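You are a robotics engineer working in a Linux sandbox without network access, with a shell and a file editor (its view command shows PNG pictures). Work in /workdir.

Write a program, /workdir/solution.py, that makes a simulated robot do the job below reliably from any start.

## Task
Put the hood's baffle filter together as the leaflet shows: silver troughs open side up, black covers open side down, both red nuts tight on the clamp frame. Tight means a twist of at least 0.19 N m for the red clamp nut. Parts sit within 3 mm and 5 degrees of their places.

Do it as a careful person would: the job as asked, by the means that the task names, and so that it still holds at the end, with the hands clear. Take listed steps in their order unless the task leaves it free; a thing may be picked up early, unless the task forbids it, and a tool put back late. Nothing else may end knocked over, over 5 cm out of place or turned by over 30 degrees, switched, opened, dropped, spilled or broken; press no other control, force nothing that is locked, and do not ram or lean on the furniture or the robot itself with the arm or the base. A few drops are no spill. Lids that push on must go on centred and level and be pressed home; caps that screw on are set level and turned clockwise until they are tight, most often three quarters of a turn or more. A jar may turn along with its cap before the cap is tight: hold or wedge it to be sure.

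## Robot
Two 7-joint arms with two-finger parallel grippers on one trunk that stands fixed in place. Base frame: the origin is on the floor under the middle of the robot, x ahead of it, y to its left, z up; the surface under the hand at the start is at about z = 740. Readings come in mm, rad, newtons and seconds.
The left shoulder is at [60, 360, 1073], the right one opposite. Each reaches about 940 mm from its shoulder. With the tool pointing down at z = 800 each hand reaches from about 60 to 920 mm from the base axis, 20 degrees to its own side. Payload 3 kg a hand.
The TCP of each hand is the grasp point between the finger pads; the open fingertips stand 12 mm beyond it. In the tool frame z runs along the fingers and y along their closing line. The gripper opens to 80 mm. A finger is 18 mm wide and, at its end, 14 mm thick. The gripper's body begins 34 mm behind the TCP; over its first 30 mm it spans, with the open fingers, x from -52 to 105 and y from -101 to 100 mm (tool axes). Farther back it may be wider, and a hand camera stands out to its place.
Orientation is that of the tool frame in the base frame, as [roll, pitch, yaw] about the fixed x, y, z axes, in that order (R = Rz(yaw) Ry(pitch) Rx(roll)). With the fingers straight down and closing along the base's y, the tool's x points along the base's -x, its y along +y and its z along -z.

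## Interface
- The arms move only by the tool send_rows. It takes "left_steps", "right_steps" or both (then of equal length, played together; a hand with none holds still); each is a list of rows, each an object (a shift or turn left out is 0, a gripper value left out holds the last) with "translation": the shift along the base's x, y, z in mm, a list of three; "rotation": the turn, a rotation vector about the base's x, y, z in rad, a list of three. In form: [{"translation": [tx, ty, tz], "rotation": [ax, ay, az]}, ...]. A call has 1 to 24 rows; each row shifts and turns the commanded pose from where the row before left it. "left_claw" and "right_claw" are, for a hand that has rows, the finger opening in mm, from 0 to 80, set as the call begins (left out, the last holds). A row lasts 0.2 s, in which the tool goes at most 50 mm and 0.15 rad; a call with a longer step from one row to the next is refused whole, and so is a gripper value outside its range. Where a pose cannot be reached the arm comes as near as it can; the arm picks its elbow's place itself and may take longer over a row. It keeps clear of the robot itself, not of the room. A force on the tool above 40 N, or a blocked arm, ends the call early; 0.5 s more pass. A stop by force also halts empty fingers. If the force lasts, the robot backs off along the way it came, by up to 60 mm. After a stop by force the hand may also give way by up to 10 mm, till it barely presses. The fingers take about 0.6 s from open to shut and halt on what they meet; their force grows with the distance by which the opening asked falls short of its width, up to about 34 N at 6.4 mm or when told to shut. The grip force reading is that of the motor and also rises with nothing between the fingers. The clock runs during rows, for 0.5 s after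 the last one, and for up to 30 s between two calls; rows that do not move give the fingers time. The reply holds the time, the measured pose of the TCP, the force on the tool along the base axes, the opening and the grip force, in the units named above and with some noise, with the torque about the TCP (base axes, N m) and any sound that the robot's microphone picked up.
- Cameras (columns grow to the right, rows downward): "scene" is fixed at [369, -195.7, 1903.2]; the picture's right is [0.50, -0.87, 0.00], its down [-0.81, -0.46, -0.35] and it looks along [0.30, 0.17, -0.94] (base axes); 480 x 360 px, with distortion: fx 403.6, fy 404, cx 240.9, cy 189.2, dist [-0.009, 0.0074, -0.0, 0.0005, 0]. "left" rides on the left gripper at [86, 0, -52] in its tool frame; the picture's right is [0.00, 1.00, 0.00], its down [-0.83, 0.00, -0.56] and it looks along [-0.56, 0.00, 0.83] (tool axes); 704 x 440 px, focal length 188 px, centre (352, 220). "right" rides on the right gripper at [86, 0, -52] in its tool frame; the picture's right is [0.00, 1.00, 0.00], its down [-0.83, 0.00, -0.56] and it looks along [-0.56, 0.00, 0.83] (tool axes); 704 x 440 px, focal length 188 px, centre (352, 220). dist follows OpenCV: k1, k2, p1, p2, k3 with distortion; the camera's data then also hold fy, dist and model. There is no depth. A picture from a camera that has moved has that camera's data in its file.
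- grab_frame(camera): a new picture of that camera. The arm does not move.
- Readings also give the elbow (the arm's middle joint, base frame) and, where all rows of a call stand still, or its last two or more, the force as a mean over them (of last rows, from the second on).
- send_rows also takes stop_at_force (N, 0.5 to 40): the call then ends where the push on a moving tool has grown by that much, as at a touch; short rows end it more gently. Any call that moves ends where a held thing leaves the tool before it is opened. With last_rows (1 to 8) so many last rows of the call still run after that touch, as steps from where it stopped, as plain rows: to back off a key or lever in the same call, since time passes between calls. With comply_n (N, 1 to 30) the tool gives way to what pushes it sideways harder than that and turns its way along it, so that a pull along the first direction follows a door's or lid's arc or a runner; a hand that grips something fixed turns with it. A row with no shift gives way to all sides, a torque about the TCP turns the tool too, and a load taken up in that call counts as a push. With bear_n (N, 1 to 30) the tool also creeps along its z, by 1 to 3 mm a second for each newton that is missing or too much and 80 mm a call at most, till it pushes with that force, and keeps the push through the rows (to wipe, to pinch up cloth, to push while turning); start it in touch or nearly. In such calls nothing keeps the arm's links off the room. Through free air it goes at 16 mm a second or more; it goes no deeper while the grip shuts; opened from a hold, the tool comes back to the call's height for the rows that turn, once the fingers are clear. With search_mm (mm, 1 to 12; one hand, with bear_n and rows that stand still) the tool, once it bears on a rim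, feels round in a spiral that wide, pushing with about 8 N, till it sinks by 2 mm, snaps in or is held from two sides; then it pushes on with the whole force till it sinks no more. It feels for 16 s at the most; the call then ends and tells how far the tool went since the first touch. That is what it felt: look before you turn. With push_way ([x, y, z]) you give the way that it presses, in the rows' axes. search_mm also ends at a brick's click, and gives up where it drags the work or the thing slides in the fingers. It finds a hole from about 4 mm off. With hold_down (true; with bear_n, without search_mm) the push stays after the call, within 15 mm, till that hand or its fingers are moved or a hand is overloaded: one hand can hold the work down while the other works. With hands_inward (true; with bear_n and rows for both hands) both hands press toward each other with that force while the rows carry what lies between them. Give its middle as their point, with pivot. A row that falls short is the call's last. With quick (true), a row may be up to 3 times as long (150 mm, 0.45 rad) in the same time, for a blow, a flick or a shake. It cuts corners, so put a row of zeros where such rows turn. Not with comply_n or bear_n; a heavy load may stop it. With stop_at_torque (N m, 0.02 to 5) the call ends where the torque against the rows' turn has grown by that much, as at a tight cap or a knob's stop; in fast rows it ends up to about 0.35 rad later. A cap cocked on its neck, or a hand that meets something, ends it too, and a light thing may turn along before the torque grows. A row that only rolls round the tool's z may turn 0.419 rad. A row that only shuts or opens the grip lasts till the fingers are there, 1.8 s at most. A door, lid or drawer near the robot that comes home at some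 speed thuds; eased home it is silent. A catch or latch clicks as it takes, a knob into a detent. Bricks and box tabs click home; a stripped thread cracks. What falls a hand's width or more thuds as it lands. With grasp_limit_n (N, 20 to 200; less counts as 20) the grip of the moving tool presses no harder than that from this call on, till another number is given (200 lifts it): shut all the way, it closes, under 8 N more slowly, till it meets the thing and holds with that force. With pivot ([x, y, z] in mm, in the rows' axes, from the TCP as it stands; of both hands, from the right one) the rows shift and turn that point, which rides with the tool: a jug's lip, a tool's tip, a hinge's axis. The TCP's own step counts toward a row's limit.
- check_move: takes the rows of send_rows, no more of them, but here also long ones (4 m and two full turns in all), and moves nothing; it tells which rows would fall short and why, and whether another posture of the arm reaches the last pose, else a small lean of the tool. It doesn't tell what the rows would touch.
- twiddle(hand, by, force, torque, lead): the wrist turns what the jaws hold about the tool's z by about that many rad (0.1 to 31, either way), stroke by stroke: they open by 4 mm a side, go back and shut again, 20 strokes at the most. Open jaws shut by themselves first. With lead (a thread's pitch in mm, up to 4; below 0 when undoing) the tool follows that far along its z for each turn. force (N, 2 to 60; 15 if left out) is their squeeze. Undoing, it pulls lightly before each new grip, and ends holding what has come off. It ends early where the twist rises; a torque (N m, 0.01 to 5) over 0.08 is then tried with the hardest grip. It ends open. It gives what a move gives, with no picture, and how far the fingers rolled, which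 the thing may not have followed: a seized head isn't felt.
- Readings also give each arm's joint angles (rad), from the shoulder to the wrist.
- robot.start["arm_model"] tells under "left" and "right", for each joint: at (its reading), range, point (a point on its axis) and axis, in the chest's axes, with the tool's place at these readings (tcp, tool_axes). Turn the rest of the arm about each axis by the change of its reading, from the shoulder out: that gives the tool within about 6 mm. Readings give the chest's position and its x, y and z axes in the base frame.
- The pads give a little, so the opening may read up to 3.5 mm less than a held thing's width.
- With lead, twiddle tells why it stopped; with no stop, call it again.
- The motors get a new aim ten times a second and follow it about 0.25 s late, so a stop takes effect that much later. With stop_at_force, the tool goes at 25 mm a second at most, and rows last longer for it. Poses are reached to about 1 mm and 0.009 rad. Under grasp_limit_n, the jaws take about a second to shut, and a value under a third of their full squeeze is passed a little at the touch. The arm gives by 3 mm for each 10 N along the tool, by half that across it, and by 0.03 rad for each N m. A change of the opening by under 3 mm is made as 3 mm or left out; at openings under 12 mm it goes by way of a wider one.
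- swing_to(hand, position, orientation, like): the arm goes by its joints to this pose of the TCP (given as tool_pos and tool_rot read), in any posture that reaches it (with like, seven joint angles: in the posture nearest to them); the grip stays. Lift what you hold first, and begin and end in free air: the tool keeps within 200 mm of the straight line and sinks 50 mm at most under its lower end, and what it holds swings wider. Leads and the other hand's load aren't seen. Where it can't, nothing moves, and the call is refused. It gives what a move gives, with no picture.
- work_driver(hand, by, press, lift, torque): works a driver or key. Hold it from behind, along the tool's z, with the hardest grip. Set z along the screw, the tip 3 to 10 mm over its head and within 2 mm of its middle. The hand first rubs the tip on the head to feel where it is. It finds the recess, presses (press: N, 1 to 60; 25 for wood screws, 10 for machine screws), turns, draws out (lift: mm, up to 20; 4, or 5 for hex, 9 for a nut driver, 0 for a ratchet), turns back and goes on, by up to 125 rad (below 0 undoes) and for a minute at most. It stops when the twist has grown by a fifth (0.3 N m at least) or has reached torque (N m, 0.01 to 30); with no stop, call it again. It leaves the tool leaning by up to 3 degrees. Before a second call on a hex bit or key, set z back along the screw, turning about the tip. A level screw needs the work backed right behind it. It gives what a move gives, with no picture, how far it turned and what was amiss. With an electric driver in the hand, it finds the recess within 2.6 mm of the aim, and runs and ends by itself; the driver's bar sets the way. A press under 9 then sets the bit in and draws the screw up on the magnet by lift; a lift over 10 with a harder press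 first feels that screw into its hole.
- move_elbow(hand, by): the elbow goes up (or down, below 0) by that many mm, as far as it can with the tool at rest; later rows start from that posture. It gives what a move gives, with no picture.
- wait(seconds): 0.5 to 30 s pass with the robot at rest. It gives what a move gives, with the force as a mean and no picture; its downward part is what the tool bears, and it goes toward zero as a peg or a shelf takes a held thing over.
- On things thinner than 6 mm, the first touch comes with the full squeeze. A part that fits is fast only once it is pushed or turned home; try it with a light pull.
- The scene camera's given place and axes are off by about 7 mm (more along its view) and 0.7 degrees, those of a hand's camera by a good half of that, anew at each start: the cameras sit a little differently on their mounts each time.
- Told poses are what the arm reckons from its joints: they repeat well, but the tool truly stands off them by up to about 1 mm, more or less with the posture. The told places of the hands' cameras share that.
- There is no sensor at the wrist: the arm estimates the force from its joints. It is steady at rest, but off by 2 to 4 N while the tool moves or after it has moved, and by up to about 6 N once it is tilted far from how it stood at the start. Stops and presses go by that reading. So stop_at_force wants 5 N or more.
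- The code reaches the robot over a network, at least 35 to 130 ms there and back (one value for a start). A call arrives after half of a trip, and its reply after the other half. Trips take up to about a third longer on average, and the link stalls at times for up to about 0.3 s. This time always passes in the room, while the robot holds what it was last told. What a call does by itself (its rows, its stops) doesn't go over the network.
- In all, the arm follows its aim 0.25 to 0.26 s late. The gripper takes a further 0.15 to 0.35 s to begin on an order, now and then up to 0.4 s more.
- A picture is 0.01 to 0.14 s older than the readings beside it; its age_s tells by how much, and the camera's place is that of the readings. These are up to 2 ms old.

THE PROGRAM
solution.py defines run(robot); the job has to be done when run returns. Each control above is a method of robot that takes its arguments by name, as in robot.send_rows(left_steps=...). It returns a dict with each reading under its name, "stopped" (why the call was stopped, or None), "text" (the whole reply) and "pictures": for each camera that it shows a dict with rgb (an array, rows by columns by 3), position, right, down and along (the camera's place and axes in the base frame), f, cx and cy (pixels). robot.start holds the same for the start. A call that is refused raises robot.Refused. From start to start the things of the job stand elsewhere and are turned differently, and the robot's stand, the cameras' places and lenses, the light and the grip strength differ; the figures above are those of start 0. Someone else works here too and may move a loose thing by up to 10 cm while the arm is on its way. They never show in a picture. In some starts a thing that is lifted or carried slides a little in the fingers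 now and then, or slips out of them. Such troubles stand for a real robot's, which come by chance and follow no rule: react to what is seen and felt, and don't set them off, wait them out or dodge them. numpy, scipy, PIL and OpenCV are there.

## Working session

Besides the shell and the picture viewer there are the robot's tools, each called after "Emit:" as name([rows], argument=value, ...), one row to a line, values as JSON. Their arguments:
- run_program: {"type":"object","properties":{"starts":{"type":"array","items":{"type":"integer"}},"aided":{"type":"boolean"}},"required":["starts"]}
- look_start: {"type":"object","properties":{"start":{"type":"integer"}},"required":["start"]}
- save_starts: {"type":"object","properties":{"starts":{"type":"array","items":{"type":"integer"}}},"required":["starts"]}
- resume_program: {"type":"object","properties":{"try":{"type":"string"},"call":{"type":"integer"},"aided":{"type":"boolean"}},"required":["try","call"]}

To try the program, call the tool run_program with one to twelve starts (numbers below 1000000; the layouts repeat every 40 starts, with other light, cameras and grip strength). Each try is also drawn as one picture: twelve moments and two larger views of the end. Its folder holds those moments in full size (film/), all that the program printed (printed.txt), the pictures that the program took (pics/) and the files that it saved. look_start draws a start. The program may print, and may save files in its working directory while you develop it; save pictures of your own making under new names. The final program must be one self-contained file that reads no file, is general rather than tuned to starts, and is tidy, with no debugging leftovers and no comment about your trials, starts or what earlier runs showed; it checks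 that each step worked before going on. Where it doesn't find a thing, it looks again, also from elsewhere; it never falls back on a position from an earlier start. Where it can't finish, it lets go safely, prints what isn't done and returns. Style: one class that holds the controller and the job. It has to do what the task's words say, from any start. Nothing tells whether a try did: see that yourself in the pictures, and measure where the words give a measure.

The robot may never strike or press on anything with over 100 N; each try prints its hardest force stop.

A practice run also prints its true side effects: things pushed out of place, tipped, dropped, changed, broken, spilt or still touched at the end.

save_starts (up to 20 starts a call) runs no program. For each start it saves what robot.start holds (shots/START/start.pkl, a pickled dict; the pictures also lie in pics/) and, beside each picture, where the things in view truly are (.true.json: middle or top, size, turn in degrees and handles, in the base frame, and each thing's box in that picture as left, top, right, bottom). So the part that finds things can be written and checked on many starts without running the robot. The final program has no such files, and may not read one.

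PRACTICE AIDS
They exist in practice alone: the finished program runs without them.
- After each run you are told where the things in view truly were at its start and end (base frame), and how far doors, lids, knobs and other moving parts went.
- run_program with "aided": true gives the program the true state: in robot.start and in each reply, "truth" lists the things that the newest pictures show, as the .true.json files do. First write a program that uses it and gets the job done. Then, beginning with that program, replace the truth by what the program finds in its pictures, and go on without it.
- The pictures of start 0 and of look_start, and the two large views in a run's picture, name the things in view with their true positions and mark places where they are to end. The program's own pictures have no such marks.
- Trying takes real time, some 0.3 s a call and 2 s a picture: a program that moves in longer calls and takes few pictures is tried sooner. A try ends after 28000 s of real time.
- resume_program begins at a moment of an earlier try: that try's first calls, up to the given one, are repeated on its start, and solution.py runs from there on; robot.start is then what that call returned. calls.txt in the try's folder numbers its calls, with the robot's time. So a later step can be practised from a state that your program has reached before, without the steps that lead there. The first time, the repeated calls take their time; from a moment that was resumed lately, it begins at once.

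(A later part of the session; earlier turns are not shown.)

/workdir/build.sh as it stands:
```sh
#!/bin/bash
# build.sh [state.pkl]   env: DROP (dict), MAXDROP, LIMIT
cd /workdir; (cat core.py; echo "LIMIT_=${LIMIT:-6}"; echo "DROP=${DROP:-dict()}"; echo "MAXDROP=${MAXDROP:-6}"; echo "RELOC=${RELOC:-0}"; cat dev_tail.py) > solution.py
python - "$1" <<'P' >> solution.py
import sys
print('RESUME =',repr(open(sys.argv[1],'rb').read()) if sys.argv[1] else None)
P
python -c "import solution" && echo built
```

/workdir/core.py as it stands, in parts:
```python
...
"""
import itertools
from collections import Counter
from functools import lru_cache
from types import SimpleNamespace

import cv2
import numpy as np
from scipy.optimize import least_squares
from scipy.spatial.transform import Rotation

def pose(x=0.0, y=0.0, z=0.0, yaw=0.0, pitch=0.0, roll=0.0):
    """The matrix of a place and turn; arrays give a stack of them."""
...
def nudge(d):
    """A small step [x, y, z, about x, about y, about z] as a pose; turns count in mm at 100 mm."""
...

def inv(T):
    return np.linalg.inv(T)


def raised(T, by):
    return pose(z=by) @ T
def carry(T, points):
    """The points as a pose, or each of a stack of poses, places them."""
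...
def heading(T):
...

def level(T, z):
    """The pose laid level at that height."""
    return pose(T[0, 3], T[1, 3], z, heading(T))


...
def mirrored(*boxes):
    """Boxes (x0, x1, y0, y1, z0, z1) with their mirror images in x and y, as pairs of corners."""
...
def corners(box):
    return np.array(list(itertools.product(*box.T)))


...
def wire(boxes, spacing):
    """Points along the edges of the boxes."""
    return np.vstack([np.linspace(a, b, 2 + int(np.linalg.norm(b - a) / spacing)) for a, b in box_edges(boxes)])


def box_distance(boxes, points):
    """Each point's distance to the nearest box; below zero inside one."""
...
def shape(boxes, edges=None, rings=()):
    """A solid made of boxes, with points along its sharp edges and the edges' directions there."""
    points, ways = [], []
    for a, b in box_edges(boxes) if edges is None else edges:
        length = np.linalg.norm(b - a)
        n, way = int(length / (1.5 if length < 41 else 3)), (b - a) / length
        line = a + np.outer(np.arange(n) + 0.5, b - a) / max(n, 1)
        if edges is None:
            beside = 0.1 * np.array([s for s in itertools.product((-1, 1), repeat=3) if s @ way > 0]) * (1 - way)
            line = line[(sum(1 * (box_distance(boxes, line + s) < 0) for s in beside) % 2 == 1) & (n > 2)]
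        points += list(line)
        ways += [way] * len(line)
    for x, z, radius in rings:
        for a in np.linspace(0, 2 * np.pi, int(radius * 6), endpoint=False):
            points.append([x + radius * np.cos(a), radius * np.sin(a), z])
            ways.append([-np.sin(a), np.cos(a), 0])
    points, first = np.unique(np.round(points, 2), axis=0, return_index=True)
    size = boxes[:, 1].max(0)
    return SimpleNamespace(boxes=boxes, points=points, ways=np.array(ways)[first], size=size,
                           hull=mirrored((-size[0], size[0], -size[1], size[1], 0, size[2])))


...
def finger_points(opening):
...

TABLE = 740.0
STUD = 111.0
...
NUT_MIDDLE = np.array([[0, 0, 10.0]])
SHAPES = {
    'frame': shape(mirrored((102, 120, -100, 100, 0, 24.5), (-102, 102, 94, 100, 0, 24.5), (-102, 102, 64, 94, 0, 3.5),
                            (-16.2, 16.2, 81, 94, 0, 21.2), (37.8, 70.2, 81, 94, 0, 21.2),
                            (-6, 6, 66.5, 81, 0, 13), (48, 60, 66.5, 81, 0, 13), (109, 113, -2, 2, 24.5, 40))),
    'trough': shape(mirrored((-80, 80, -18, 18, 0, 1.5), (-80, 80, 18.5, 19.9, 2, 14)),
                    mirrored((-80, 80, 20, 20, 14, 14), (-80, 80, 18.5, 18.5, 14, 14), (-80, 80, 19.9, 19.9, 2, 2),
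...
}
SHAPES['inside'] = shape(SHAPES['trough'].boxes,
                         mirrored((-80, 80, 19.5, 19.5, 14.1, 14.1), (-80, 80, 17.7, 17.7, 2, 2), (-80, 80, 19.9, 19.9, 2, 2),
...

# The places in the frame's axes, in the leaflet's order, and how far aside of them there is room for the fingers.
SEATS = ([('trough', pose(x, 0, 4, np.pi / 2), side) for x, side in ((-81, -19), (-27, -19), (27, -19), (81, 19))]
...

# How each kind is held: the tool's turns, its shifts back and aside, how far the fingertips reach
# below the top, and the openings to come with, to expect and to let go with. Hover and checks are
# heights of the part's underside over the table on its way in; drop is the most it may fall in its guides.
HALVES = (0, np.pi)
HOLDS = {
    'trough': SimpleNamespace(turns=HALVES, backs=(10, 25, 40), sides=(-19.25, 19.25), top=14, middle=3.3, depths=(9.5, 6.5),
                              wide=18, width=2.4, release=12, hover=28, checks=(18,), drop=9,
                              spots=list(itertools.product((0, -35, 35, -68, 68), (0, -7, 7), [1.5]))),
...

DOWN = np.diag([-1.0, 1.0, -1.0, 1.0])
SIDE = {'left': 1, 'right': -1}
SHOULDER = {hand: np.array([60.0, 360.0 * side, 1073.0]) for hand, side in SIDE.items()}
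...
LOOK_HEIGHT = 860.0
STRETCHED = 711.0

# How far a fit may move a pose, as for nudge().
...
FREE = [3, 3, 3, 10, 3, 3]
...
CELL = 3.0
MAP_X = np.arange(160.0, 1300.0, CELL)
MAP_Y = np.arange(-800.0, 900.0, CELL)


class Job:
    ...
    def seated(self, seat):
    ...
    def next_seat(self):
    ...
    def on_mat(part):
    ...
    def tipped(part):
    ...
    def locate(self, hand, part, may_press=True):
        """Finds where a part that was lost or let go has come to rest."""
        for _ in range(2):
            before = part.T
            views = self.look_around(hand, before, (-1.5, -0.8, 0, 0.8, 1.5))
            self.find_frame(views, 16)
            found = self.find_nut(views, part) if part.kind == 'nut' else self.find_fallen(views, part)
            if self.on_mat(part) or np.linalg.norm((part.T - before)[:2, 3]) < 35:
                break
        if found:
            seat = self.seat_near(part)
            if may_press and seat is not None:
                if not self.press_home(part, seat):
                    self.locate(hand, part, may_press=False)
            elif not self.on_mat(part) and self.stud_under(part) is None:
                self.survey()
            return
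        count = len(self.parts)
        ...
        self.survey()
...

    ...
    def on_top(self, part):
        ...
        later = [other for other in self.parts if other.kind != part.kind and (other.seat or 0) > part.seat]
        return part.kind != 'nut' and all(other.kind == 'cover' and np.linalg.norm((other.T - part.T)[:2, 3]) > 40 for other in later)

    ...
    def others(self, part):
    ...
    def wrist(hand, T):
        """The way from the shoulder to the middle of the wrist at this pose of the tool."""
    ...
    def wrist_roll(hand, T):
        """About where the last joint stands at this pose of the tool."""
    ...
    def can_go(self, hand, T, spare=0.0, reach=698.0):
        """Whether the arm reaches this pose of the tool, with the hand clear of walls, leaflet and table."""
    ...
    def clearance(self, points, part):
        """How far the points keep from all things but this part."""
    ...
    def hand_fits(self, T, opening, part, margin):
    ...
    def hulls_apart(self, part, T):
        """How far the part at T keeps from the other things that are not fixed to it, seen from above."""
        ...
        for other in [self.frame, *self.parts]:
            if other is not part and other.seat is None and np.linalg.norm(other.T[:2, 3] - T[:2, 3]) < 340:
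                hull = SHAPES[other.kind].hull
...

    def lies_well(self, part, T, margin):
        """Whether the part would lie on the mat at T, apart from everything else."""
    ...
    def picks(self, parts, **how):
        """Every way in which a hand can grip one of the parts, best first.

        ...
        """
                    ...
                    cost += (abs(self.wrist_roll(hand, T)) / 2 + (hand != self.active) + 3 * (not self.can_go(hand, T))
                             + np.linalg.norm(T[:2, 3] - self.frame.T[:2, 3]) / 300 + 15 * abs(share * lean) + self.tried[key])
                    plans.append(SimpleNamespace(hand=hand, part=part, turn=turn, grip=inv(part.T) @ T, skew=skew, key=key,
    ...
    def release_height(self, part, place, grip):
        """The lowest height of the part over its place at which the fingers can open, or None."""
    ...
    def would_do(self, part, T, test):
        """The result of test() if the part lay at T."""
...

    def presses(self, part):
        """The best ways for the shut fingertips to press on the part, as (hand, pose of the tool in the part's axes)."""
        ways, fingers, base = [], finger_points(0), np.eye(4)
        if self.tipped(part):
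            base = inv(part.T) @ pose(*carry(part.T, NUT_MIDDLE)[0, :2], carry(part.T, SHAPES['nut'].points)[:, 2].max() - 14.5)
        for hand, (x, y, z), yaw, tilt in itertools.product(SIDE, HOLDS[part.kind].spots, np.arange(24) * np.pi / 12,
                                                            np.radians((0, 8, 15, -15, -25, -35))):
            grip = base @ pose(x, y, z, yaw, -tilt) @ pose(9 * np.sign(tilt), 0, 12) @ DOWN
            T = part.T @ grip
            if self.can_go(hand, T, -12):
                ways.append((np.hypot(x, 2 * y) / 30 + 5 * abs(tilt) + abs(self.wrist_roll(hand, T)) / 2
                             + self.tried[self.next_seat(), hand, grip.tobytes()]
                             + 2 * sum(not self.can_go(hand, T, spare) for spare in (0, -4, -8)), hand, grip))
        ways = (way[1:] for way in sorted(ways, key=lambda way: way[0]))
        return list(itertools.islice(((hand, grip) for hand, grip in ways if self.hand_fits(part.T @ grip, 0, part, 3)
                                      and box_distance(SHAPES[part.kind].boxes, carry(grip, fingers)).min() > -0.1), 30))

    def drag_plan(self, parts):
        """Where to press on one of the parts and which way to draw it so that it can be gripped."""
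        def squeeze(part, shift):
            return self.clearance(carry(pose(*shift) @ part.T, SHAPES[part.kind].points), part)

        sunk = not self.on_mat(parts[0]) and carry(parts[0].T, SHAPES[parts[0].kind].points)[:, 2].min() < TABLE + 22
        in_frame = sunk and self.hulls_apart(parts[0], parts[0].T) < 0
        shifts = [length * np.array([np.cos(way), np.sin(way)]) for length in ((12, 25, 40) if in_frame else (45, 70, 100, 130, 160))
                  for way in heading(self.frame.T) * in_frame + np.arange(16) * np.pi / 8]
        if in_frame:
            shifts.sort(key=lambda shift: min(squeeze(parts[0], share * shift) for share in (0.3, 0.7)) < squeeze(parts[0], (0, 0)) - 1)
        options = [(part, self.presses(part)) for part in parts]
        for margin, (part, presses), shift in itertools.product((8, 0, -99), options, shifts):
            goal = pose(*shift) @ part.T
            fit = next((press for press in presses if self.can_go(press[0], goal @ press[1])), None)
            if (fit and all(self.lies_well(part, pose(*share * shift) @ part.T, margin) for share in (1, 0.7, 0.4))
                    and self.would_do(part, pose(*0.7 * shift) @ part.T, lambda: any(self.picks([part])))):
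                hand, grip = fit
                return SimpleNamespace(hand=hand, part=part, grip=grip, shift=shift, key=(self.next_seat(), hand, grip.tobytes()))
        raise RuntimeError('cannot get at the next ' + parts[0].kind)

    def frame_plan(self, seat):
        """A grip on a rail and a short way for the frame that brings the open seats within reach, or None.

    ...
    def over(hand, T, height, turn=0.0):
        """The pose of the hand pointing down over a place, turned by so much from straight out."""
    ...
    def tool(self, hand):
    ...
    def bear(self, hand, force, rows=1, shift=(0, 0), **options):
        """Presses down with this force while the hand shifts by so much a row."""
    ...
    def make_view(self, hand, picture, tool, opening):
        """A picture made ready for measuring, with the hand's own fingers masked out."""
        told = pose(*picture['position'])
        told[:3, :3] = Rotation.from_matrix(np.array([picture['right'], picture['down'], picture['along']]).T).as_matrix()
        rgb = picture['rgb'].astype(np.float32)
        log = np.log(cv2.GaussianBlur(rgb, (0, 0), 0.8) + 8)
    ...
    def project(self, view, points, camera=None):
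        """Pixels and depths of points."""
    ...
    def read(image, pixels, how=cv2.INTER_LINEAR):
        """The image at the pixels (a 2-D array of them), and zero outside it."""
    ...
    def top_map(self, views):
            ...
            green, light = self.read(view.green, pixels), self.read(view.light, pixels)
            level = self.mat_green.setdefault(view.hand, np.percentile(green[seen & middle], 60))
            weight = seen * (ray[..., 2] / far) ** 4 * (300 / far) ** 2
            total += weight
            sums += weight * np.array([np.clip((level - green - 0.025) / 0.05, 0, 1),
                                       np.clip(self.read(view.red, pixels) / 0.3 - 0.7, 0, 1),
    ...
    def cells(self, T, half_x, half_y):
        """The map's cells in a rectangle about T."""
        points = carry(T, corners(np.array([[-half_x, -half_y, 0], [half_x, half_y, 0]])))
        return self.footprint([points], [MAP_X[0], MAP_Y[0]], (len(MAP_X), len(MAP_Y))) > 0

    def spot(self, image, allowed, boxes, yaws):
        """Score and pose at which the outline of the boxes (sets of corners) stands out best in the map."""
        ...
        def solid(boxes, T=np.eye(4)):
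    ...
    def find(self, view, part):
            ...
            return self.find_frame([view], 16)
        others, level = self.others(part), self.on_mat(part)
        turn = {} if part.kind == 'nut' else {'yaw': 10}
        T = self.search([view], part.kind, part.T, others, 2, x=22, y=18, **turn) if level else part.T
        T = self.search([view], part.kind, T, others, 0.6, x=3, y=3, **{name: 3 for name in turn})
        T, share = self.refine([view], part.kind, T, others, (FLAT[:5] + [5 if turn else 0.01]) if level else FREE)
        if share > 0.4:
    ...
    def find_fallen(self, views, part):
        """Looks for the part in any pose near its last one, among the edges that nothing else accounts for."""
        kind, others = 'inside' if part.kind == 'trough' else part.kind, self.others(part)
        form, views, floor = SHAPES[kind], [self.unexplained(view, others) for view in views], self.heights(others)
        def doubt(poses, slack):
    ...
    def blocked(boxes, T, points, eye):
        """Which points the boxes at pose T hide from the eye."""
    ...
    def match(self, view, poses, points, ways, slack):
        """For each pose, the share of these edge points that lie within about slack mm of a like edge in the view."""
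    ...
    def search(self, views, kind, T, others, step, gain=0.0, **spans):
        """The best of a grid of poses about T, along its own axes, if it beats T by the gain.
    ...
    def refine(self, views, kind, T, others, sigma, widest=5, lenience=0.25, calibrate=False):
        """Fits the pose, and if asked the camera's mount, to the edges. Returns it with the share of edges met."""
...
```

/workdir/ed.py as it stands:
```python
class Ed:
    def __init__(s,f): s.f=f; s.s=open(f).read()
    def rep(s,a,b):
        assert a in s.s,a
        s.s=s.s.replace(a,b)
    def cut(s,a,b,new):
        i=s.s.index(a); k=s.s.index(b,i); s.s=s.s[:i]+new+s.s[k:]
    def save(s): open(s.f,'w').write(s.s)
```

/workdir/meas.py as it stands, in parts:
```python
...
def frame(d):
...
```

```bash
cd /workdir; cp core.py core_pre_tidy.py; cat > e3.py <<'E'
from ed import Ed
import re
e=Ed('core.py')
e.rep("import itertools\nfrom collections import Counter\nfrom functools import lru_cache\n","from collections import Counter\nfrom functools import lru_cache\nfrom itertools import combinations, islice, product\n")
e.rep("import numpy as np\n","import numpy as np\nfrom numpy.linalg import inv, norm\n")
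e.rep("def inv(T):\n    return np.linalg.inv(T)\n\n\n","")
e.rep("itertools.","")
e.rep("np.linalg.norm","norm")
e.rep("""    return SimpleNamespace(boxes=boxes, points=points, ways=np.array(ways)[first], size=size,
                           hull=mirrored((-size[0], size[0], -size[1], size[1], 0, size[2])))
""","""    hull = mirrored((-size[0], size[0], -size[1], size[1], 0, size[2]))
    return SimpleNamespace(boxes=boxes, points=points, ways=np.array(ways)[first], size=size, hull=hull,
                           corners=corners(hull[0]))
""")
e.s=re.sub(r"corners\((SHAPES\[[^\]]*\]|form)\.hull\[0\]\)",r"\1.corners",e.s)
e.rep("[MAP_X[0], MAP_Y[0]]","MAP_ORIGIN")
e.rep("MAP_Y = np.arange(-800.0, 900.0, CELL)\n","MAP_Y = np.arange(-800.0, 900.0, CELL)\nMAP_ORIGIN = np.array([MAP_X[0], MAP_Y[0]])\n")
e.rep("def level(T, z):",'def apart(A, B):\n    """The distance between two poses, seen from above."""\n    return norm((A - B)[:2, 3])\n\n\ndef level(T, z):')
e.rep("norm((part.T - before)[:2, 3])","apart(part.T, before)")
e.rep("norm((other.T - part.T)[:2, 3])","apart(other.T, part.T)")
e.rep("norm(other.T[:2, 3] - T[:2, 3])","apart(other.T, T)")
e.rep("norm(T[:2, 3] - self.frame.T[:2, 3])","apart(T, self.frame.T)")
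e.save()
E
python e3.py; python -c "import core"; grep -n "hull\[0\]" core.py; awk 'length>120{print NR": "$0}' core.py
```

```text
111:                           corners=corners(hull[0]))
146:                          mirrored((-80, 80, 19.5, 19.5, 14.1, 14.1), (-80, 80, 17.7, 17.7, 2, 2), (-80, 80, 19.9, 19.9, 2, 2),
159:     'trough': SimpleNamespace(turns=HALVES, backs=(10, 25, 40), sides=(-19.25, 19.25), top=14, middle=3.3, depths=(9.5, 6.5),
170:     'frame': SimpleNamespace(turns=(-np.pi / 2, np.pi / 2), backs=(35, 70, -35), sides=(-STUD, STUD), top=24.5, depths=(6, 3.9),
221:         print('Not done: ' + ', '.join(missing) if missing else 'The baffle filter is together and both nuts are tight.')
301:         for x, y, yaw in ((680, 240, 1.2), (690, 330, -1.2), (450, 300, 0.0)) + self.dice.uniform(-1, 0, (3, 3)) * (20, 10, 0.1):
324:         self.held = SimpleNamespace(hand=hand, part=part, T=inv(self.tool(hand) @ plan.skew) @ part.T, origin=part.T, lost=False)
431:         """Feels with the shut fingertips whether the part lies down in the seat, and rubs it in if it stands on an edge."""
509:             if kind == part.kind == 'nut' and not self.seated(seat) and np.hypot(*T[:2, 3]) < 6 and -3 < T[2, 3] < 11 and T[2, 2] > 0.98:
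717:         for turn, back, side, depth, tilt in product(hold.turns, hold.backs, hold.sides, hold.depths, np.radians(tilts)):
726:         for turn, tilt, x, z in product(np.arange(24) * np.pi / 12, np.radians((22, 10, 0, -20, -38)), (0, -4, 4), (4, 8, 10.5)):
757:                     plans.append(SimpleNamespace(hand=hand, part=part, turn=turn, grip=inv(part.T) @ T, skew=skew, key=key,
798:                         and self.can_go(plan.hand, where @ grip) and self.release_height(plan.part, where, grip) is not None):
846:         """The best ways for the shut fingertips to press on the part, as (hand, pose of the tool in the part's axes)."""
849:             base = inv(part.T) @ pose(*carry(part.T, NUT_MIDDLE)[0, :2], carry(part.T, SHAPES['nut'].points)[:, 2].max() - 14.5)
860:                                       and box_distance(SHAPES[part.kind].boxes, carry(grip, fingers)).min() > -0.1), 30))
869:         shifts = [length * np.array([np.cos(way), np.sin(way)]) for length in ((12, 25, 40) if in_frame else (45, 70, 100, 130, 160))
872:             shifts.sort(key=lambda shift: min(squeeze(parts[0], share * shift) for share in (0.3, 0.7)) < squeeze(parts[0], (0, 0)) - 1)
880:                 return SimpleNamespace(hand=hand, part=part, grip=grip, shift=shift, key=(self.next_seat(), hand, grip.tobytes()))
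899:                         and all(self.lies_well(frame, pose(x * share, y * share) @ frame.T, margin) for share in (1, 0.5))):
917:             if all(self.can_go(hand, self.over(hand, near, LOOK_HEIGHT, angle), 10) for angle in (-1.5, -0.75, 0, 0.75, 1.5)):
978:         roll += 2 * np.pi * np.round((self.state[hand + '_joint angles'][6] - roll) / (2 * np.pi)) * (start is self.aim[hand])
1013:             return min(elbow + [room(pose(*(a + share * d)) @ DOWN) for a, d in legs for share in np.linspace(0, 1, 13)])
1035:             like = [-SIDE[hand] * np.arctan2(y, x), shoulder, 0, elbow, 0, np.pi - shoulder - elbow, self.wrist_roll(hand, T)]
1104:         told[:3, :3] = Rotation.from_matrix(np.array([picture['right'], picture['down'], picture['along']]).T).as_matrix()
1109:         view = SimpleNamespace(hand=hand, told=told, tool=tool, f=picture['f'], centre=np.array([picture['cx'], picture['cy']]),
1201:         self.leaflet = self.spot(top.taken * free, free, solid(mirrored((-96, 96, -210, 210, 0, 1))), np.radians(np.arange(-15, 16)))[1]
1284:             T, share = max((self.refine([view], part.kind, T @ pose(x, y), others, sigma, 3, 0.37) for y, x in starts), key=lambda fit: fit[1])
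1287:                 slid, better = self.refine([view], part.kind, slid, others, [2, sigma[1], 1, 0.05, 1, sigma[5]], 3, 0.37)
1308:             i, j = np.moveaxis(np.clip((points[..., :2] - MAP_ORIGIN) / CELL + 0.5, 0, np.array(floor.shape) - 1).astype(int), -1, 0)
1316:             scores = np.mean([self.match(view, flat, form.points[keep], form.ways[keep], slack) for view in views], axis=0)
1317:             scores = (scores - np.concatenate([doubt(some, slack) for some in np.array_split(flat, 20)])).reshape(poses.shape[:2])
1348:         pitch, roll = dice.choice([0, 0.2, 0.2], n) * dice.normal(size=n), dice.choice([0, 0.3], n) * dice.normal(size=n)
1349:         T = pose(dice.normal(x, 40 * spread), dice.normal(y, 40 * spread), 0, dice.normal(yaw, 0.4 * spread), pitch, roll)
1354:         """Looks for a lost nut, which may lie any way up. The best pose meets the edges and fills what is red, and no more."""
1365:             filled = sum(self.blocked(form.boxes + [[-1], [1]], T, red, eye).sum() - self.blocked(form.boxes, T, other, eye).sum()
1396:         return eye, ends[(clear > 0) & (hue > 0.45) & (glow > 0.4 * glow.max())], ends[(clear > 0) & (hue < 0.35) & ~hidden]
1401:         points = np.stack(np.meshgrid(steps + nut.T[0, 3], steps + nut.T[1, 3], TABLE + np.arange(4, 50, 3)), -1).reshape(len(steps), -1, 3)
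1402:         red = [self.read(cv2.GaussianBlur(np.clip(view.red / 0.3 - 0.7, 0, 1), (0, 0), 5), self.project(view, points)[0]) for view in views]
1437:         edges = cv2.Canny((slope * cos).astype(np.int16), (slope * sin).astype(np.int16), floor, 1.8 * floor, L2gradient=True)
1465:         return SimpleNamespace(points=form.points[shown], ways=form.ways[shown], pixels=pixels[shown], scale=view.f / depth[shown],
1497:         axes = [np.arange(-int(span / step), int(span / step) + 1) * step / levers.get(name, 1) for name, span in spans.items()]
1528:                 moved = [self.project(view, carry(start @ nudge(d[:6]), line.points), view.told @ mount @ nudge(d[6:]))[0]
1544:         """Finds how the camera sits on its mount from views of the frame. Returns the frame and the share of edges met."""
```

```bash
cd /workdir; cat > e4.py <<'E'
from ed import Ed
e=Ed('core.py')
e.cut("SHAPES['inside'] = shape(","# The places in the frame's axes",'''# A trough with the edges of its inside too, which tell its pose when it lies among other things.
SHAPES['open trough'] = shape(SHAPES['trough'].boxes,
                              mirrored((-80, 80, 19.5, 19.5, 14.1, 14.1), (-80, 80, 17.7, 17.7, 2, 2),
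                                       (-80, 80, 19.9, 19.9, 2, 2), (80, 80, -17, 17, 1.5, 1.5),
                                       (80, 80, 20, 20, 3, 14)))

''')
e.rep("'inside' if","'open trough' if")
e.cut("# How each kind is held:","DOWN = np.diag",'''# How each kind is held.
#   turns, backs, sides: the tool's turns on the part, and its shifts back and aside from the part's middle
#   top, depths: the height of what is gripped, and how far below that the fingertips reach
#   wide, width, release: the openings to come with, to expect and to let go with
#   hover, checks: heights of the part's underside over the table on its way in
#   drop: the most that it may fall in its guides
#   middle, spots: the height of its middle under the fingertips, and where they may press to draw it along
HALVES = (0, np.pi)
HOLDS = {
    'trough': SimpleNamespace(turns=HALVES, backs=(10, 25, 40), sides=(-19.25, 19.25), top=14, depths=(9.5, 6.5),
                              wide=18, width=2.4, release=12, hover=28, checks=(18,), drop=9,
                              middle=3.3, spots=list(product((0, -35, 35, -68, 68), (0, -7, 7), [1.5]))),
    'cover': SimpleNamespace(turns=HALVES, backs=(14, 28, 42), sides=(0,), top=14, depths=(10, 6.5),
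                             wide=54, width=39.5, release=47, hover=28, checks=(), drop=9,
                             middle=14.2, spots=list(product((0, -40, 40, -78, 78), (0, -12, 12), [14]))),
    'clamp': SimpleNamespace(turns=HALVES, backs=(12, 22), sides=(0,), top=32, depths=(14,),
                             wide=34, width=12, release=30, hover=44, checks=(36,), drop=2,
                             middle=32.4, spots=list(product((0, -110, 110), (-91, 91), [3]))),
    'nut': SimpleNamespace(turns=np.arange(16) * np.pi / 8, backs=(0,), sides=(0,), top=15, depths=(12.5,),
                           wide=37, width=25, release=37, hover=45, drop=9, spots=[(0, 0, 15)]),
    'frame': SimpleNamespace(turns=(-np.pi / 2, np.pi / 2), backs=(35, 70, -35), sides=(-STUD, STUD), top=24.5,
                             depths=(6, 3.9), wide=32, width=19, release=32),
}

''')
e.cut("TABLE = 740.0","SHAPES = {",'''TABLE = 740.0  # The height of the mat.
STUD = 111.0  # From the frame's middle to each stud.
TIGHT = 0.2  # The twist in N m that a nut has to bear.
NUT_GRIP = 31.0  # The squeeze in N at which the fingers slip on a tight nut before the frame turns along.
NUT_MIDDLE = np.array([[0, 0, 10.0]])

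''')
e.rep("DOWN = np.diag([-1.0, 1.0, -1.0, 1.0])\n","# The robot: the tool pointing down, and the hand's body in the tool's axes.\nDOWN = np.diag([-1.0, 1.0, -1.0, 1.0])\n")
e.rep("STRETCHED = 711.0\n","STRETCHED = 711.0  # The longest way from shoulder to wrist.\n")
e.rep("""        print('Not done: ' + ', '.join(missing) if missing else 'The baffle filter is together and both nuts are tight.')
""","""        print('Not done: ' + ', '.join(missing) if missing else 'The filter is together and both nuts are tight.')
""")
e.rep("""        for x, y, yaw in ((680, 240, 1.2), (690, 330, -1.2), (450, 300, 0.0)) + self.dice.uniform(-1, 0, (3, 3)) * (20, 10, 0.1):
""","""        scatter = self.dice.uniform(-1, 0, (3, 3)) * (20, 10, 0.1)
        for x, y, yaw in ((680, 240, 1.2), (690, 330, -1.2), (450, 300, 0.0)) + scatter:
""")
e.rep("""        self.held = SimpleNamespace(hand=hand, part=part, T=inv(self.tool(hand) @ plan.skew) @ part.T, origin=part.T, lost=False)
""","""        in_hand = inv(self.tool(hand) @ plan.skew) @ part.T
        self.held = SimpleNamespace(hand=hand, part=part, T=in_hand, origin=part.T, lost=False)
""")
e.rep("Feels with the shut fingertips whether the part lies down in the seat, and rubs it in if it stands on an edge.",
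      "Feels with the shut fingertips whether the part lies down in the seat; rubs it in if it is on an edge.")
e.rep("""            if kind == part.kind == 'nut' and not self.seated(seat) and np.hypot(*T[:2, 3]) < 6 and -3 < T[2, 3] < 11 and T[2, 2] > 0.98:
""","""            if (kind == part.kind == 'nut' and not self.seated(seat)
                    and norm(T[:2, 3]) < 6 and -3 < T[2, 3] < 11 and T[2, 2] > 0.98):
""")
e.rep("""        for turn, back, side, depth, tilt in product(hold.turns, hold.backs, hold.sides, hold.depths, np.radians(tilts)):
""","""        tilts = np.radians(tilts)
        for turn, back, side, depth, tilt in product(hold.turns, hold.backs, hold.sides, hold.depths, tilts):
""")
e.rep("""        for turn, tilt, x, z in product(np.arange(24) * np.pi / 12, np.radians((22, 10, 0, -20, -38)), (0, -4, 4), (4, 8, 10.5)):
""","""        for turn, tilt, x, z in product(ALL_ROUND, np.radians((22, 10, 0, -20, -38)), (0, -4, 4), (4, 8, 10.5)):
""")
e.rep("HALVES = (0, np.pi)\nHOLDS","HOLDS")
e.rep("# The places in the frame's axes","HALVES = (0, np.pi)\nALL_ROUND = np.arange(24) * np.pi / 12\n\n# The places in the frame's axes")
e.rep("""                    plans.append(SimpleNamespace(hand=hand, part=part, turn=turn, grip=inv(part.T) @ T, skew=skew, key=key,
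                                                 cost=cost, margin=0.5 if fallen else 2.5))
""","""                    plans.append(SimpleNamespace(hand=hand, part=part, turn=turn, grip=inv(part.T) @ T, skew=skew,
                                                 key=key, cost=cost, margin=0.5 if fallen else 2.5))
""")
e.rep("""                        and self.can_go(plan.hand, where @ grip) and self.release_height(plan.part, where, grip) is not None):
""","""                        and self.can_go(plan.hand, where @ grip)
                        and self.release_height(plan.part, where, grip) is not None):
""")
e.cut("    def presses(self, part):","    def frame_plan(self, seat):",'''    def presses(self, part):
        """The best ways for the shut fingertips to press on the part, as (hand, pose of the tool in its axes)."""
        form, base, ways = SHAPES[part.kind], np.eye(4), []
        if self.tipped(part):
            top = carry(part.T, form.points)[:, 2].max()
            base = inv(part.T) @ pose(*carry(part.T, NUT_MIDDLE)[0, :2], top - 14.5)
        tilts = np.radians((0, 8, 15, -15, -25, -35))
        for hand, (x, y, z), yaw, tilt in product(SIDE, HOLDS[part.kind].spots, ALL_ROUND, tilts):
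            grip = base @ pose(x, y, z, yaw, -tilt) @ pose(9 * np.sign(tilt), 0, 12) @ DOWN
            T = part.T @ grip
            if self.can_go(hand, T, -12):
                ways.append((np.hypot(x, 2 * y) / 30 + 5 * abs(tilt) + abs(self.wrist_roll(hand, T)) / 2
                             + self.tried[self.next_seat(), hand, grip.tobytes()]
                             + 2 * sum(not self.can_go(hand, T, spare) for spare in (0, -4, -8)), hand, grip))
        fitting = ((hand, grip) for _, hand, grip in sorted(ways, key=lambda way: way[0])
                   if self.hand_fits(part.T @ grip, 0, part, 3)
                   and box_distance(form.boxes, carry(grip, finger_points(0))).min() > -0.1)
        return list(islice(fitting, 30))

    def drag_plan(self, parts):
        """Where to press on one of the parts and which way to draw it so that it can be gripped."""
        first = parts[0]
        points = carry(first.T, SHAPES[first.kind].points)

        def jams(shift):
            room = [self.clearance(carry(pose(*share * shift), points), first) for share in (0, 0.3, 0.7)]
            return min(room) < room[0] - 1

        in_frame = not self.on_mat(first) and points[:, 2].min() < TABLE + 22 and self.hulls_apart(first, first.T) < 0
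        lengths = (12, 25, 40) if in_frame else (45, 70, 100, 130, 160)
        ways = heading(self.frame.T) * in_frame + np.arange(16) * np.pi / 8
        shifts = [length * np.array([np.cos(way), np.sin(way)]) for length, way in product(lengths, ways)]
        if in_frame:
            shifts.sort(key=jams)
        options = [(part, self.presses(part)) for part in parts]
        for margin, (part, presses), shift in product((8, 0, -99), options, shifts):
            goal = pose(*shift) @ part.T
            fit = next((press for press in presses if self.can_go(press[0], goal @ press[1])), None)
            if (fit and all(self.lies_well(part, pose(*share * shift) @ part.T, margin) for share in (1, 0.7, 0.4))
                    and self.would_do(part, pose(*0.7 * shift) @ part.T, lambda: any(self.picks([part])))):
                hand, grip = fit
                key = self.next_seat(), hand, grip.tobytes()
                return SimpleNamespace(hand=hand, part=part, grip=grip, shift=shift, key=key)
        raise RuntimeError('cannot get at the next ' + first.kind)

''')
e.rep("""                        and all(self.lies_well(frame, pose(x * share, y * share) @ frame.T, margin) for share in (1, 0.5))):
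""","""                        and all(self.lies_well(frame, T, margin) for T in (goal, pose(x / 2, y / 2) @ frame.T))):
""")
e.rep("""            if all(self.can_go(hand, self.over(hand, near, LOOK_HEIGHT, angle), 10) for angle in (-1.5, -0.75, 0, 0.75, 1.5)):
""","""            poses = (self.over(hand, near, LOOK_HEIGHT, angle) for angle in np.linspace(-1.5, 1.5, 5))
            if all(self.can_go(hand, turned, 10) for turned in poses):
""")
e.rep("""        roll += 2 * np.pi * np.round((self.state[hand + '_joint angles'][6] - roll) / (2 * np.pi)) * (start is self.aim[hand])
""","""        if start is self.aim[hand]:
            roll += 2 * np.pi * np.round((self.state[hand + '_joint angles'][6] - roll) / (2 * np.pi))
""")
e.rep("""            return min(elbow + [room(pose(*(a + share * d)) @ DOWN) for a, d in legs for share in np.linspace(0, 1, 13)])
""","""            poses = [pose(*(a + share * d)) @ DOWN for (a, d), share in product(legs, np.linspace(0, 1, 13))]
            return min(elbow + [room(T) for T in poses])
""")
e.rep("""            like = [-SIDE[hand] * np.arctan2(y, x), shoulder, 0, elbow, 0, np.pi - shoulder - elbow, self.wrist_roll(hand, T)]
""","""            swing = -SIDE[hand] * np.arctan2(y, x)
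            like = [swing, shoulder, 0, elbow, 0, np.pi - shoulder - elbow, self.wrist_roll(hand, T)]
""")
e.rep("""        told = pose(*picture['position'])
        told[:3, :3] = Rotation.from_matrix(np.array([picture['right'], picture['down'], picture['along']]).T).as_matrix()
""","""        told, axes = pose(*picture['position']), np.array([picture[axis] for axis in ('right', 'down', 'along')])
        told[:3, :3] = Rotation.from_matrix(axes.T).as_matrix()
""")
e.rep("""        view = SimpleNamespace(hand=hand, told=told, tool=tool, f=picture['f'], centre=np.array([picture['cx'], picture['cy']]),
""","""        centre = np.array([picture['cx'], picture['cy']])
        view = SimpleNamespace(hand=hand, told=told, tool=tool, f=picture['f'], centre=centre,
""")
e.rep("""        self.leaflet = self.spot(top.taken * free, free, solid(mirrored((-96, 96, -210, 210, 0, 1))), np.radians(np.arange(-15, 16)))[1]
""","""        sheet = solid(mirrored((-96, 96, -210, 210, 0, 1)))
        self.leaflet = self.spot(top.taken * free, free, sheet, np.radians(np.arange(-15, 16)))[1]
""")
e.rep("""            T, share = max((self.refine([view], part.kind, T @ pose(x, y), others, sigma, 3, 0.37) for y, x in starts), key=lambda fit: fit[1])
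""","""            fits = [self.refine([view], part.kind, T @ pose(x, y), others, sigma, 3, 0.37) for y, x in starts]
            T, share = max(fits, key=lambda fit: fit[1])
""")
e.rep("""                slid, better = self.refine([view], part.kind, slid, others, [2, sigma[1], 1, 0.05, 1, sigma[5]], 3, 0.37)
""","""                sigma = [2, sigma[1], 1, 0.05, 1, sigma[5]]
                slid, better = self.refine([view], part.kind, slid, others, sigma, 3, 0.37)
""")
e.rep("""            i, j = np.moveaxis(np.clip((points[..., :2] - MAP_ORIGIN) / CELL + 0.5, 0, np.array(floor.shape) - 1).astype(int), -1, 0)
            sunk = (floor[i, j] - points[..., 2]).max(-1)
""","""            cells = np.clip((points[..., :2] - MAP_ORIGIN) / CELL + 0.5, 0, np.array(floor.shape) - 1).astype(int)
            sunk = (floor[cells[..., 0], cells[..., 1]] - points[..., 2]).max(-1)
""")
e.rep("""            scores = np.mean([self.match(view, flat, form.points[keep], form.ways[keep], slack) for view in views], axis=0)
            scores = (scores - np.concatenate([doubt(some, slack) for some in np.array_split(flat, 20)])).reshape(poses.shape[:2])
""","""            met = np.mean([self.match(view, flat, form.points[keep], form.ways[keep], slack) for view in views], axis=0)
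            doubts = np.concatenate([doubt(some, slack) for some in np.array_split(flat, 20)])
            scores = (met - doubts).reshape(poses.shape[:2])
""")
e.rep("""        pitch, roll = dice.choice([0, 0.2, 0.2], n) * dice.normal(size=n), dice.choice([0, 0.3], n) * dice.normal(size=n)
        T = pose(dice.normal(x, 40 * spread), dice.normal(y, 40 * spread), 0, dice.normal(yaw, 0.4 * spread), pitch, roll)
""","""        pitch = dice.choice([0, 0.2, 0.2], n) * dice.normal(size=n)
        roll = dice.choice([0, 0.3], n) * dice.normal(size=n)
        x, y, yaw = dice.normal(x, 40 * spread), dice.normal(y, 40 * spread), dice.normal(yaw, 0.4 * spread)
        T = pose(x, y, 0, yaw, pitch, roll)
""")
e.rep("Looks for a lost nut, which may lie any way up. The best pose meets the edges and fills what is red, and no more.",
      "Looks for a lost nut, which may lie any way up. The best pose meets the edges and just fills what is red.")
e.rep("""            filled = sum(self.blocked(form.boxes + [[-1], [1]], T, red, eye).sum() - self.blocked(form.boxes, T, other, eye).sum()
                         for eye, red, other in sights)
""","""            filled = sum(self.blocked(form.boxes + [[-1], [1]], T, red, eye).sum()
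                         - self.blocked(form.boxes, T, other, eye).sum() for eye, red, other in sights)
""")
e.rep("""        return eye, ends[(clear > 0) & (hue > 0.45) & (glow > 0.4 * glow.max())], ends[(clear > 0) & (hue < 0.35) & ~hidden]
""","""        red, other = (hue > 0.45) & (glow > 0.4 * glow.max()), (hue < 0.35) & ~hidden
        return eye, ends[red & (clear > 0)], ends[other & (clear > 0)]
""")
e.rep("""        points = np.stack(np.meshgrid(steps + nut.T[0, 3], steps + nut.T[1, 3], TABLE + np.arange(4, 50, 3)), -1).reshape(len(steps), -1, 3)
        red = [self.read(cv2.GaussianBlur(np.clip(view.red / 0.3 - 0.7, 0, 1), (0, 0), 5), self.project(view, points)[0]) for view in views]
""","""        grid = np.meshgrid(steps + nut.T[0, 3], steps + nut.T[1, 3], TABLE + np.arange(4, 50, 3))
        points = np.stack(grid, -1).reshape(len(steps), -1, 3)
        images = [cv2.GaussianBlur(np.clip(view.red / 0.3 - 0.7, 0, 1), (0, 0), 5) for view in views]
        red = [self.read(image, self.project(view, points)[0]) for view, image in zip(views, images)]
""")
e.rep("""        edges = cv2.Canny((slope * cos).astype(np.int16), (slope * sin).astype(np.int16), floor, 1.8 * floor, L2gradient=True)
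""","""        edges = cv2.Canny(np.int16(slope * cos), np.int16(slope * sin), floor, 1.8 * floor, L2gradient=True)
""")
e.rep("""        return SimpleNamespace(points=form.points[shown], ways=form.ways[shown], pixels=pixels[shown], scale=view.f / depth[shown],
                               normals=way[:, ::-1] * [-1, 1] / length[:, None], weight=np.minimum(3 * length, 3))
""","""        return SimpleNamespace(points=form.points[shown], ways=form.ways[shown], pixels=pixels[shown],
                               normals=way[:, ::-1] * [-1, 1] / length[:, None], scale=view.f / depth[shown],
                               weight=np.minimum(3 * length, 3))
""")
e.rep("""        axes = [np.arange(-int(span / step), int(span / step) + 1) * step / levers.get(name, 1) for name, span in spans.items()]
""","""        axes = [np.arange(-int(span / step), int(span / step) + 1) * step / levers.get(name, 1)
                for name, span in spans.items()]
""")
e.rep("""                moved = [self.project(view, carry(start @ nudge(d[:6]), line.points), view.told @ mount @ nudge(d[6:]))[0]
                         for d in x + 0.01 * np.eye(12)[:len(prior)]]
""","""                trials = [(start @ nudge(d[:6]), view.told @ mount @ nudge(d[6:]))
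                          for d in x + 0.01 * np.eye(12)[:len(prior)]]
                moved = [self.project(view, carry(place, line.points), camera)[0] for place, camera in trials]
""")
e.rep("trials","nudged")
e.rep("Finds how the camera sits on its mount from views of the frame. Returns the frame and the share of edges met.",
      "Finds how the camera sits on its mount from views of the frame. Returns as refine() does for the frame.")
e.rep("""            level = self.mat_green.setdefault(""","""            bare = self.mat_green.setdefault(""")
e.rep("np.clip((level - green - 0.025)","np.clip((bare - green - 0.025)")
e.rep("""        others, level = self.others(part), self.on_mat(part)
        turn = {} if part.kind == 'nut' else {'yaw': 10}
        T = self.search([view], part.kind, part.T, others, 2, x=22, y=18, **turn) if level else part.T
""","""        others, flat = self.others(part), self.on_mat(part)
        turn = {} if part.kind == 'nut' else {'yaw': 10}
        T = self.search([view], part.kind, part.T, others, 2, x=22, y=18, **turn) if flat else part.T
""")
e.rep("[5 if turn else 0.01]) if level else FREE","[5 if turn else 0.01]) if flat else FREE")
e.save()
E
python e4.py; python -c "import core"; awk 'length>120{print NR": "$0}' core.py; wc -l core.py; cat pt.sh; cat t3.sh; cat t7.sh; cat plantest.py
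```

```text
1602 core.py
(timeout 550 python plantest.py $(seq 0 2 39) > pt_a.txt 2>&1 & timeout 550 python plantest.py $(seq 1 2 39) > pt_b.txt 2>&1; wait); sort -n pt_a.txt pt_b.txt
export OMP_NUM_THREADS=1 OPENBLAS_NUM_THREADS=1
(python t3.py "$1" 0 $2 > ta.txt 2>&1 & python t3.py "$1" 1 $2 > tb.txt 2>&1; wait); sort -V ta.txt tb.txt
export OMP_NUM_THREADS=1 OPENBLAS_NUM_THREADS=1
(python t7.py 0 $1 > ta.txt 2>&1 & python t7.py 1 $1 > tb.txt 2>&1; wait); sort -V ta.txt tb.txt
from core import *
import core,sys,time,pickle
from tr import truth
from off import txt
from vt import L
K={'filter frame':'frame','silver trough':'trough','black cover':'cover','clamp frame':'clamp','red clamp nut':'nut'}
def job(s):
    d=L(f'shots/{s}/start.pkl'); j=Job(SimpleNamespace(start=d,Refused=ValueError))
    for t in truth(s):
        if t['name'] not in K: continue
        k=K[t['name']]; b=SimpleNamespace(kind=k,T=pose(*t['centre'][:2],740,np.radians(t['yaw']+90*(k in('trough','cover')))),seat=None)
        if k=='frame': j.frame=b; b.T=b.T@pose(yaw=np.pi*(b.T[0,0]>0))
        else: j.parts.append(b)
    R=pickle.load(open('rooms.pkl','rb')); j.mat,j.leaflet=R[s]; j.mat.near=min(j.mat.near,265)
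    for t in truth(s):
        if 'leaflet' in t['name']: j.leaflet=pose(*t['centre'][:2],740,np.radians(t['yaw']+90))
    if s==36: j.leaflet=pose(1005,75,740)
    return j
def sim(j,log):
    for _ in range(16):
        seat=j.next_seat()
        if seat is None: break
        kind=SEATS[seat][0]
        p=j.frame_plan(seat)
        if p:
            log.append('FRAME%s(%d,%d,ap%d)'%(p.hand[0],*(p.goal-j.frame.T)[:2,3],j.hulls_apart(j.frame,p.goal))); j.move_frame(p.goal); j.active=p.hand; continue
        p=j.direct_plan(seat,j.loose(kind))
        if p:
            tl=np.degrees(np.arccos(min(1,-p.grip[2,2]))); h=j.release_height(p.part,j.frame.T@p.seat,p.grip)
            log.append(kind[:2]+p.hand[0].upper()+('%d'%abs(p.grip[0,3]) if abs(p.grip[0,3])>15 else '')+('t%d'%round(tl) if tl>1 else '')+('^' if h-p.seat[2,3]>4 else '')); p.part.T=j.frame.T@p.seat; p.part.seat=seat; j.active=p.hand; continue
        p=j.relay_plan(seat,j.loose(kind))
        if p: log.append('RELAY%st%d'%(p.hand[0],round(np.degrees(np.arccos(min(1,-p.grip[2,2])))))); p.part.T=p.goal; j.active=p.hand; continue
        p=j.drag_plan(j.loose(kind)); p.start=p.part.T; p.goal=pose(*p.shift)@p.start; log.append('DRAG%s(%d,%d,t%d,o%d,ap%d)'%(p.hand[0],*(p.goal-p.start)[:2,3],round(np.degrees(np.arccos(min(1,-p.grip[2,2])))),np.hypot(*p.grip[:2,3]),j.hulls_apart(p.part,p.goal))); p.part.T=pose(*0.8*(p.goal-p.start)[:2,3])@p.start; j.active=p.hand
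    return log
if __name__=='__main__':
  for s in map(int,sys.argv[1:]):
    t=time.time()
    log=[]
    try: print(s,' '.join(sim(job(s),log)),'%.0fs'%(time.time()-t),flush=True)
    except RuntimeError as e: print(s,' '.join(log),'FAIL',e,flush=True)
```

```bash
cd /workdir; sort -n pt_a.txt pt_b.txt | sed 's/ [0-9]*s$//' > pt_old.txt; export OMP_NUM_THREADS=1 OPENBLAS_NUM_THREADS=1; bash pt.sh | sed 's/ [0-9]*s$//' > pt_new.txt; diff pt_old.txt pt_new.txt | head -20; wc -l pt_new.txt; grep -c FAIL pt_new.txt; DROP="dict(trough=.2,cover=.2,clamp=.3,nut=.3)" MAXDROP=3 LIMIT=14 ./build.sh
```

```text
9c9
< 8 FRAMEr(-60,0,ap51) trL trL trL DRAGl(41,17,t0,o7,ap85) RELAYlt0 trL^ coL coL DRAGl(-41,-17,t0,o0,ap99) coLt20^ clR RELAYrt0 nuL nuR
---
> 8 FRAMEr(-60,0,ap51) trL trL trL RELAYlt16 trL^ coL coL DRAGl(-41,-17,t0,o0,ap99) coLt20^ clR RELAYrt0 nuL nuR
21c21
< 20 trL trL trL trL40t16^ coL coR DRAGl(-31,-31,t0,o0,ap99) coLt20^ clR nuR RELAYrt10 nuL
---
> 20 trL trL trL trL40t16^ coL coR DRAGl(-31,-31,t0,o0,ap99) coLt20^ clR nuR RELAYrt16 nuL
40 pt_new.txt
0
built
```

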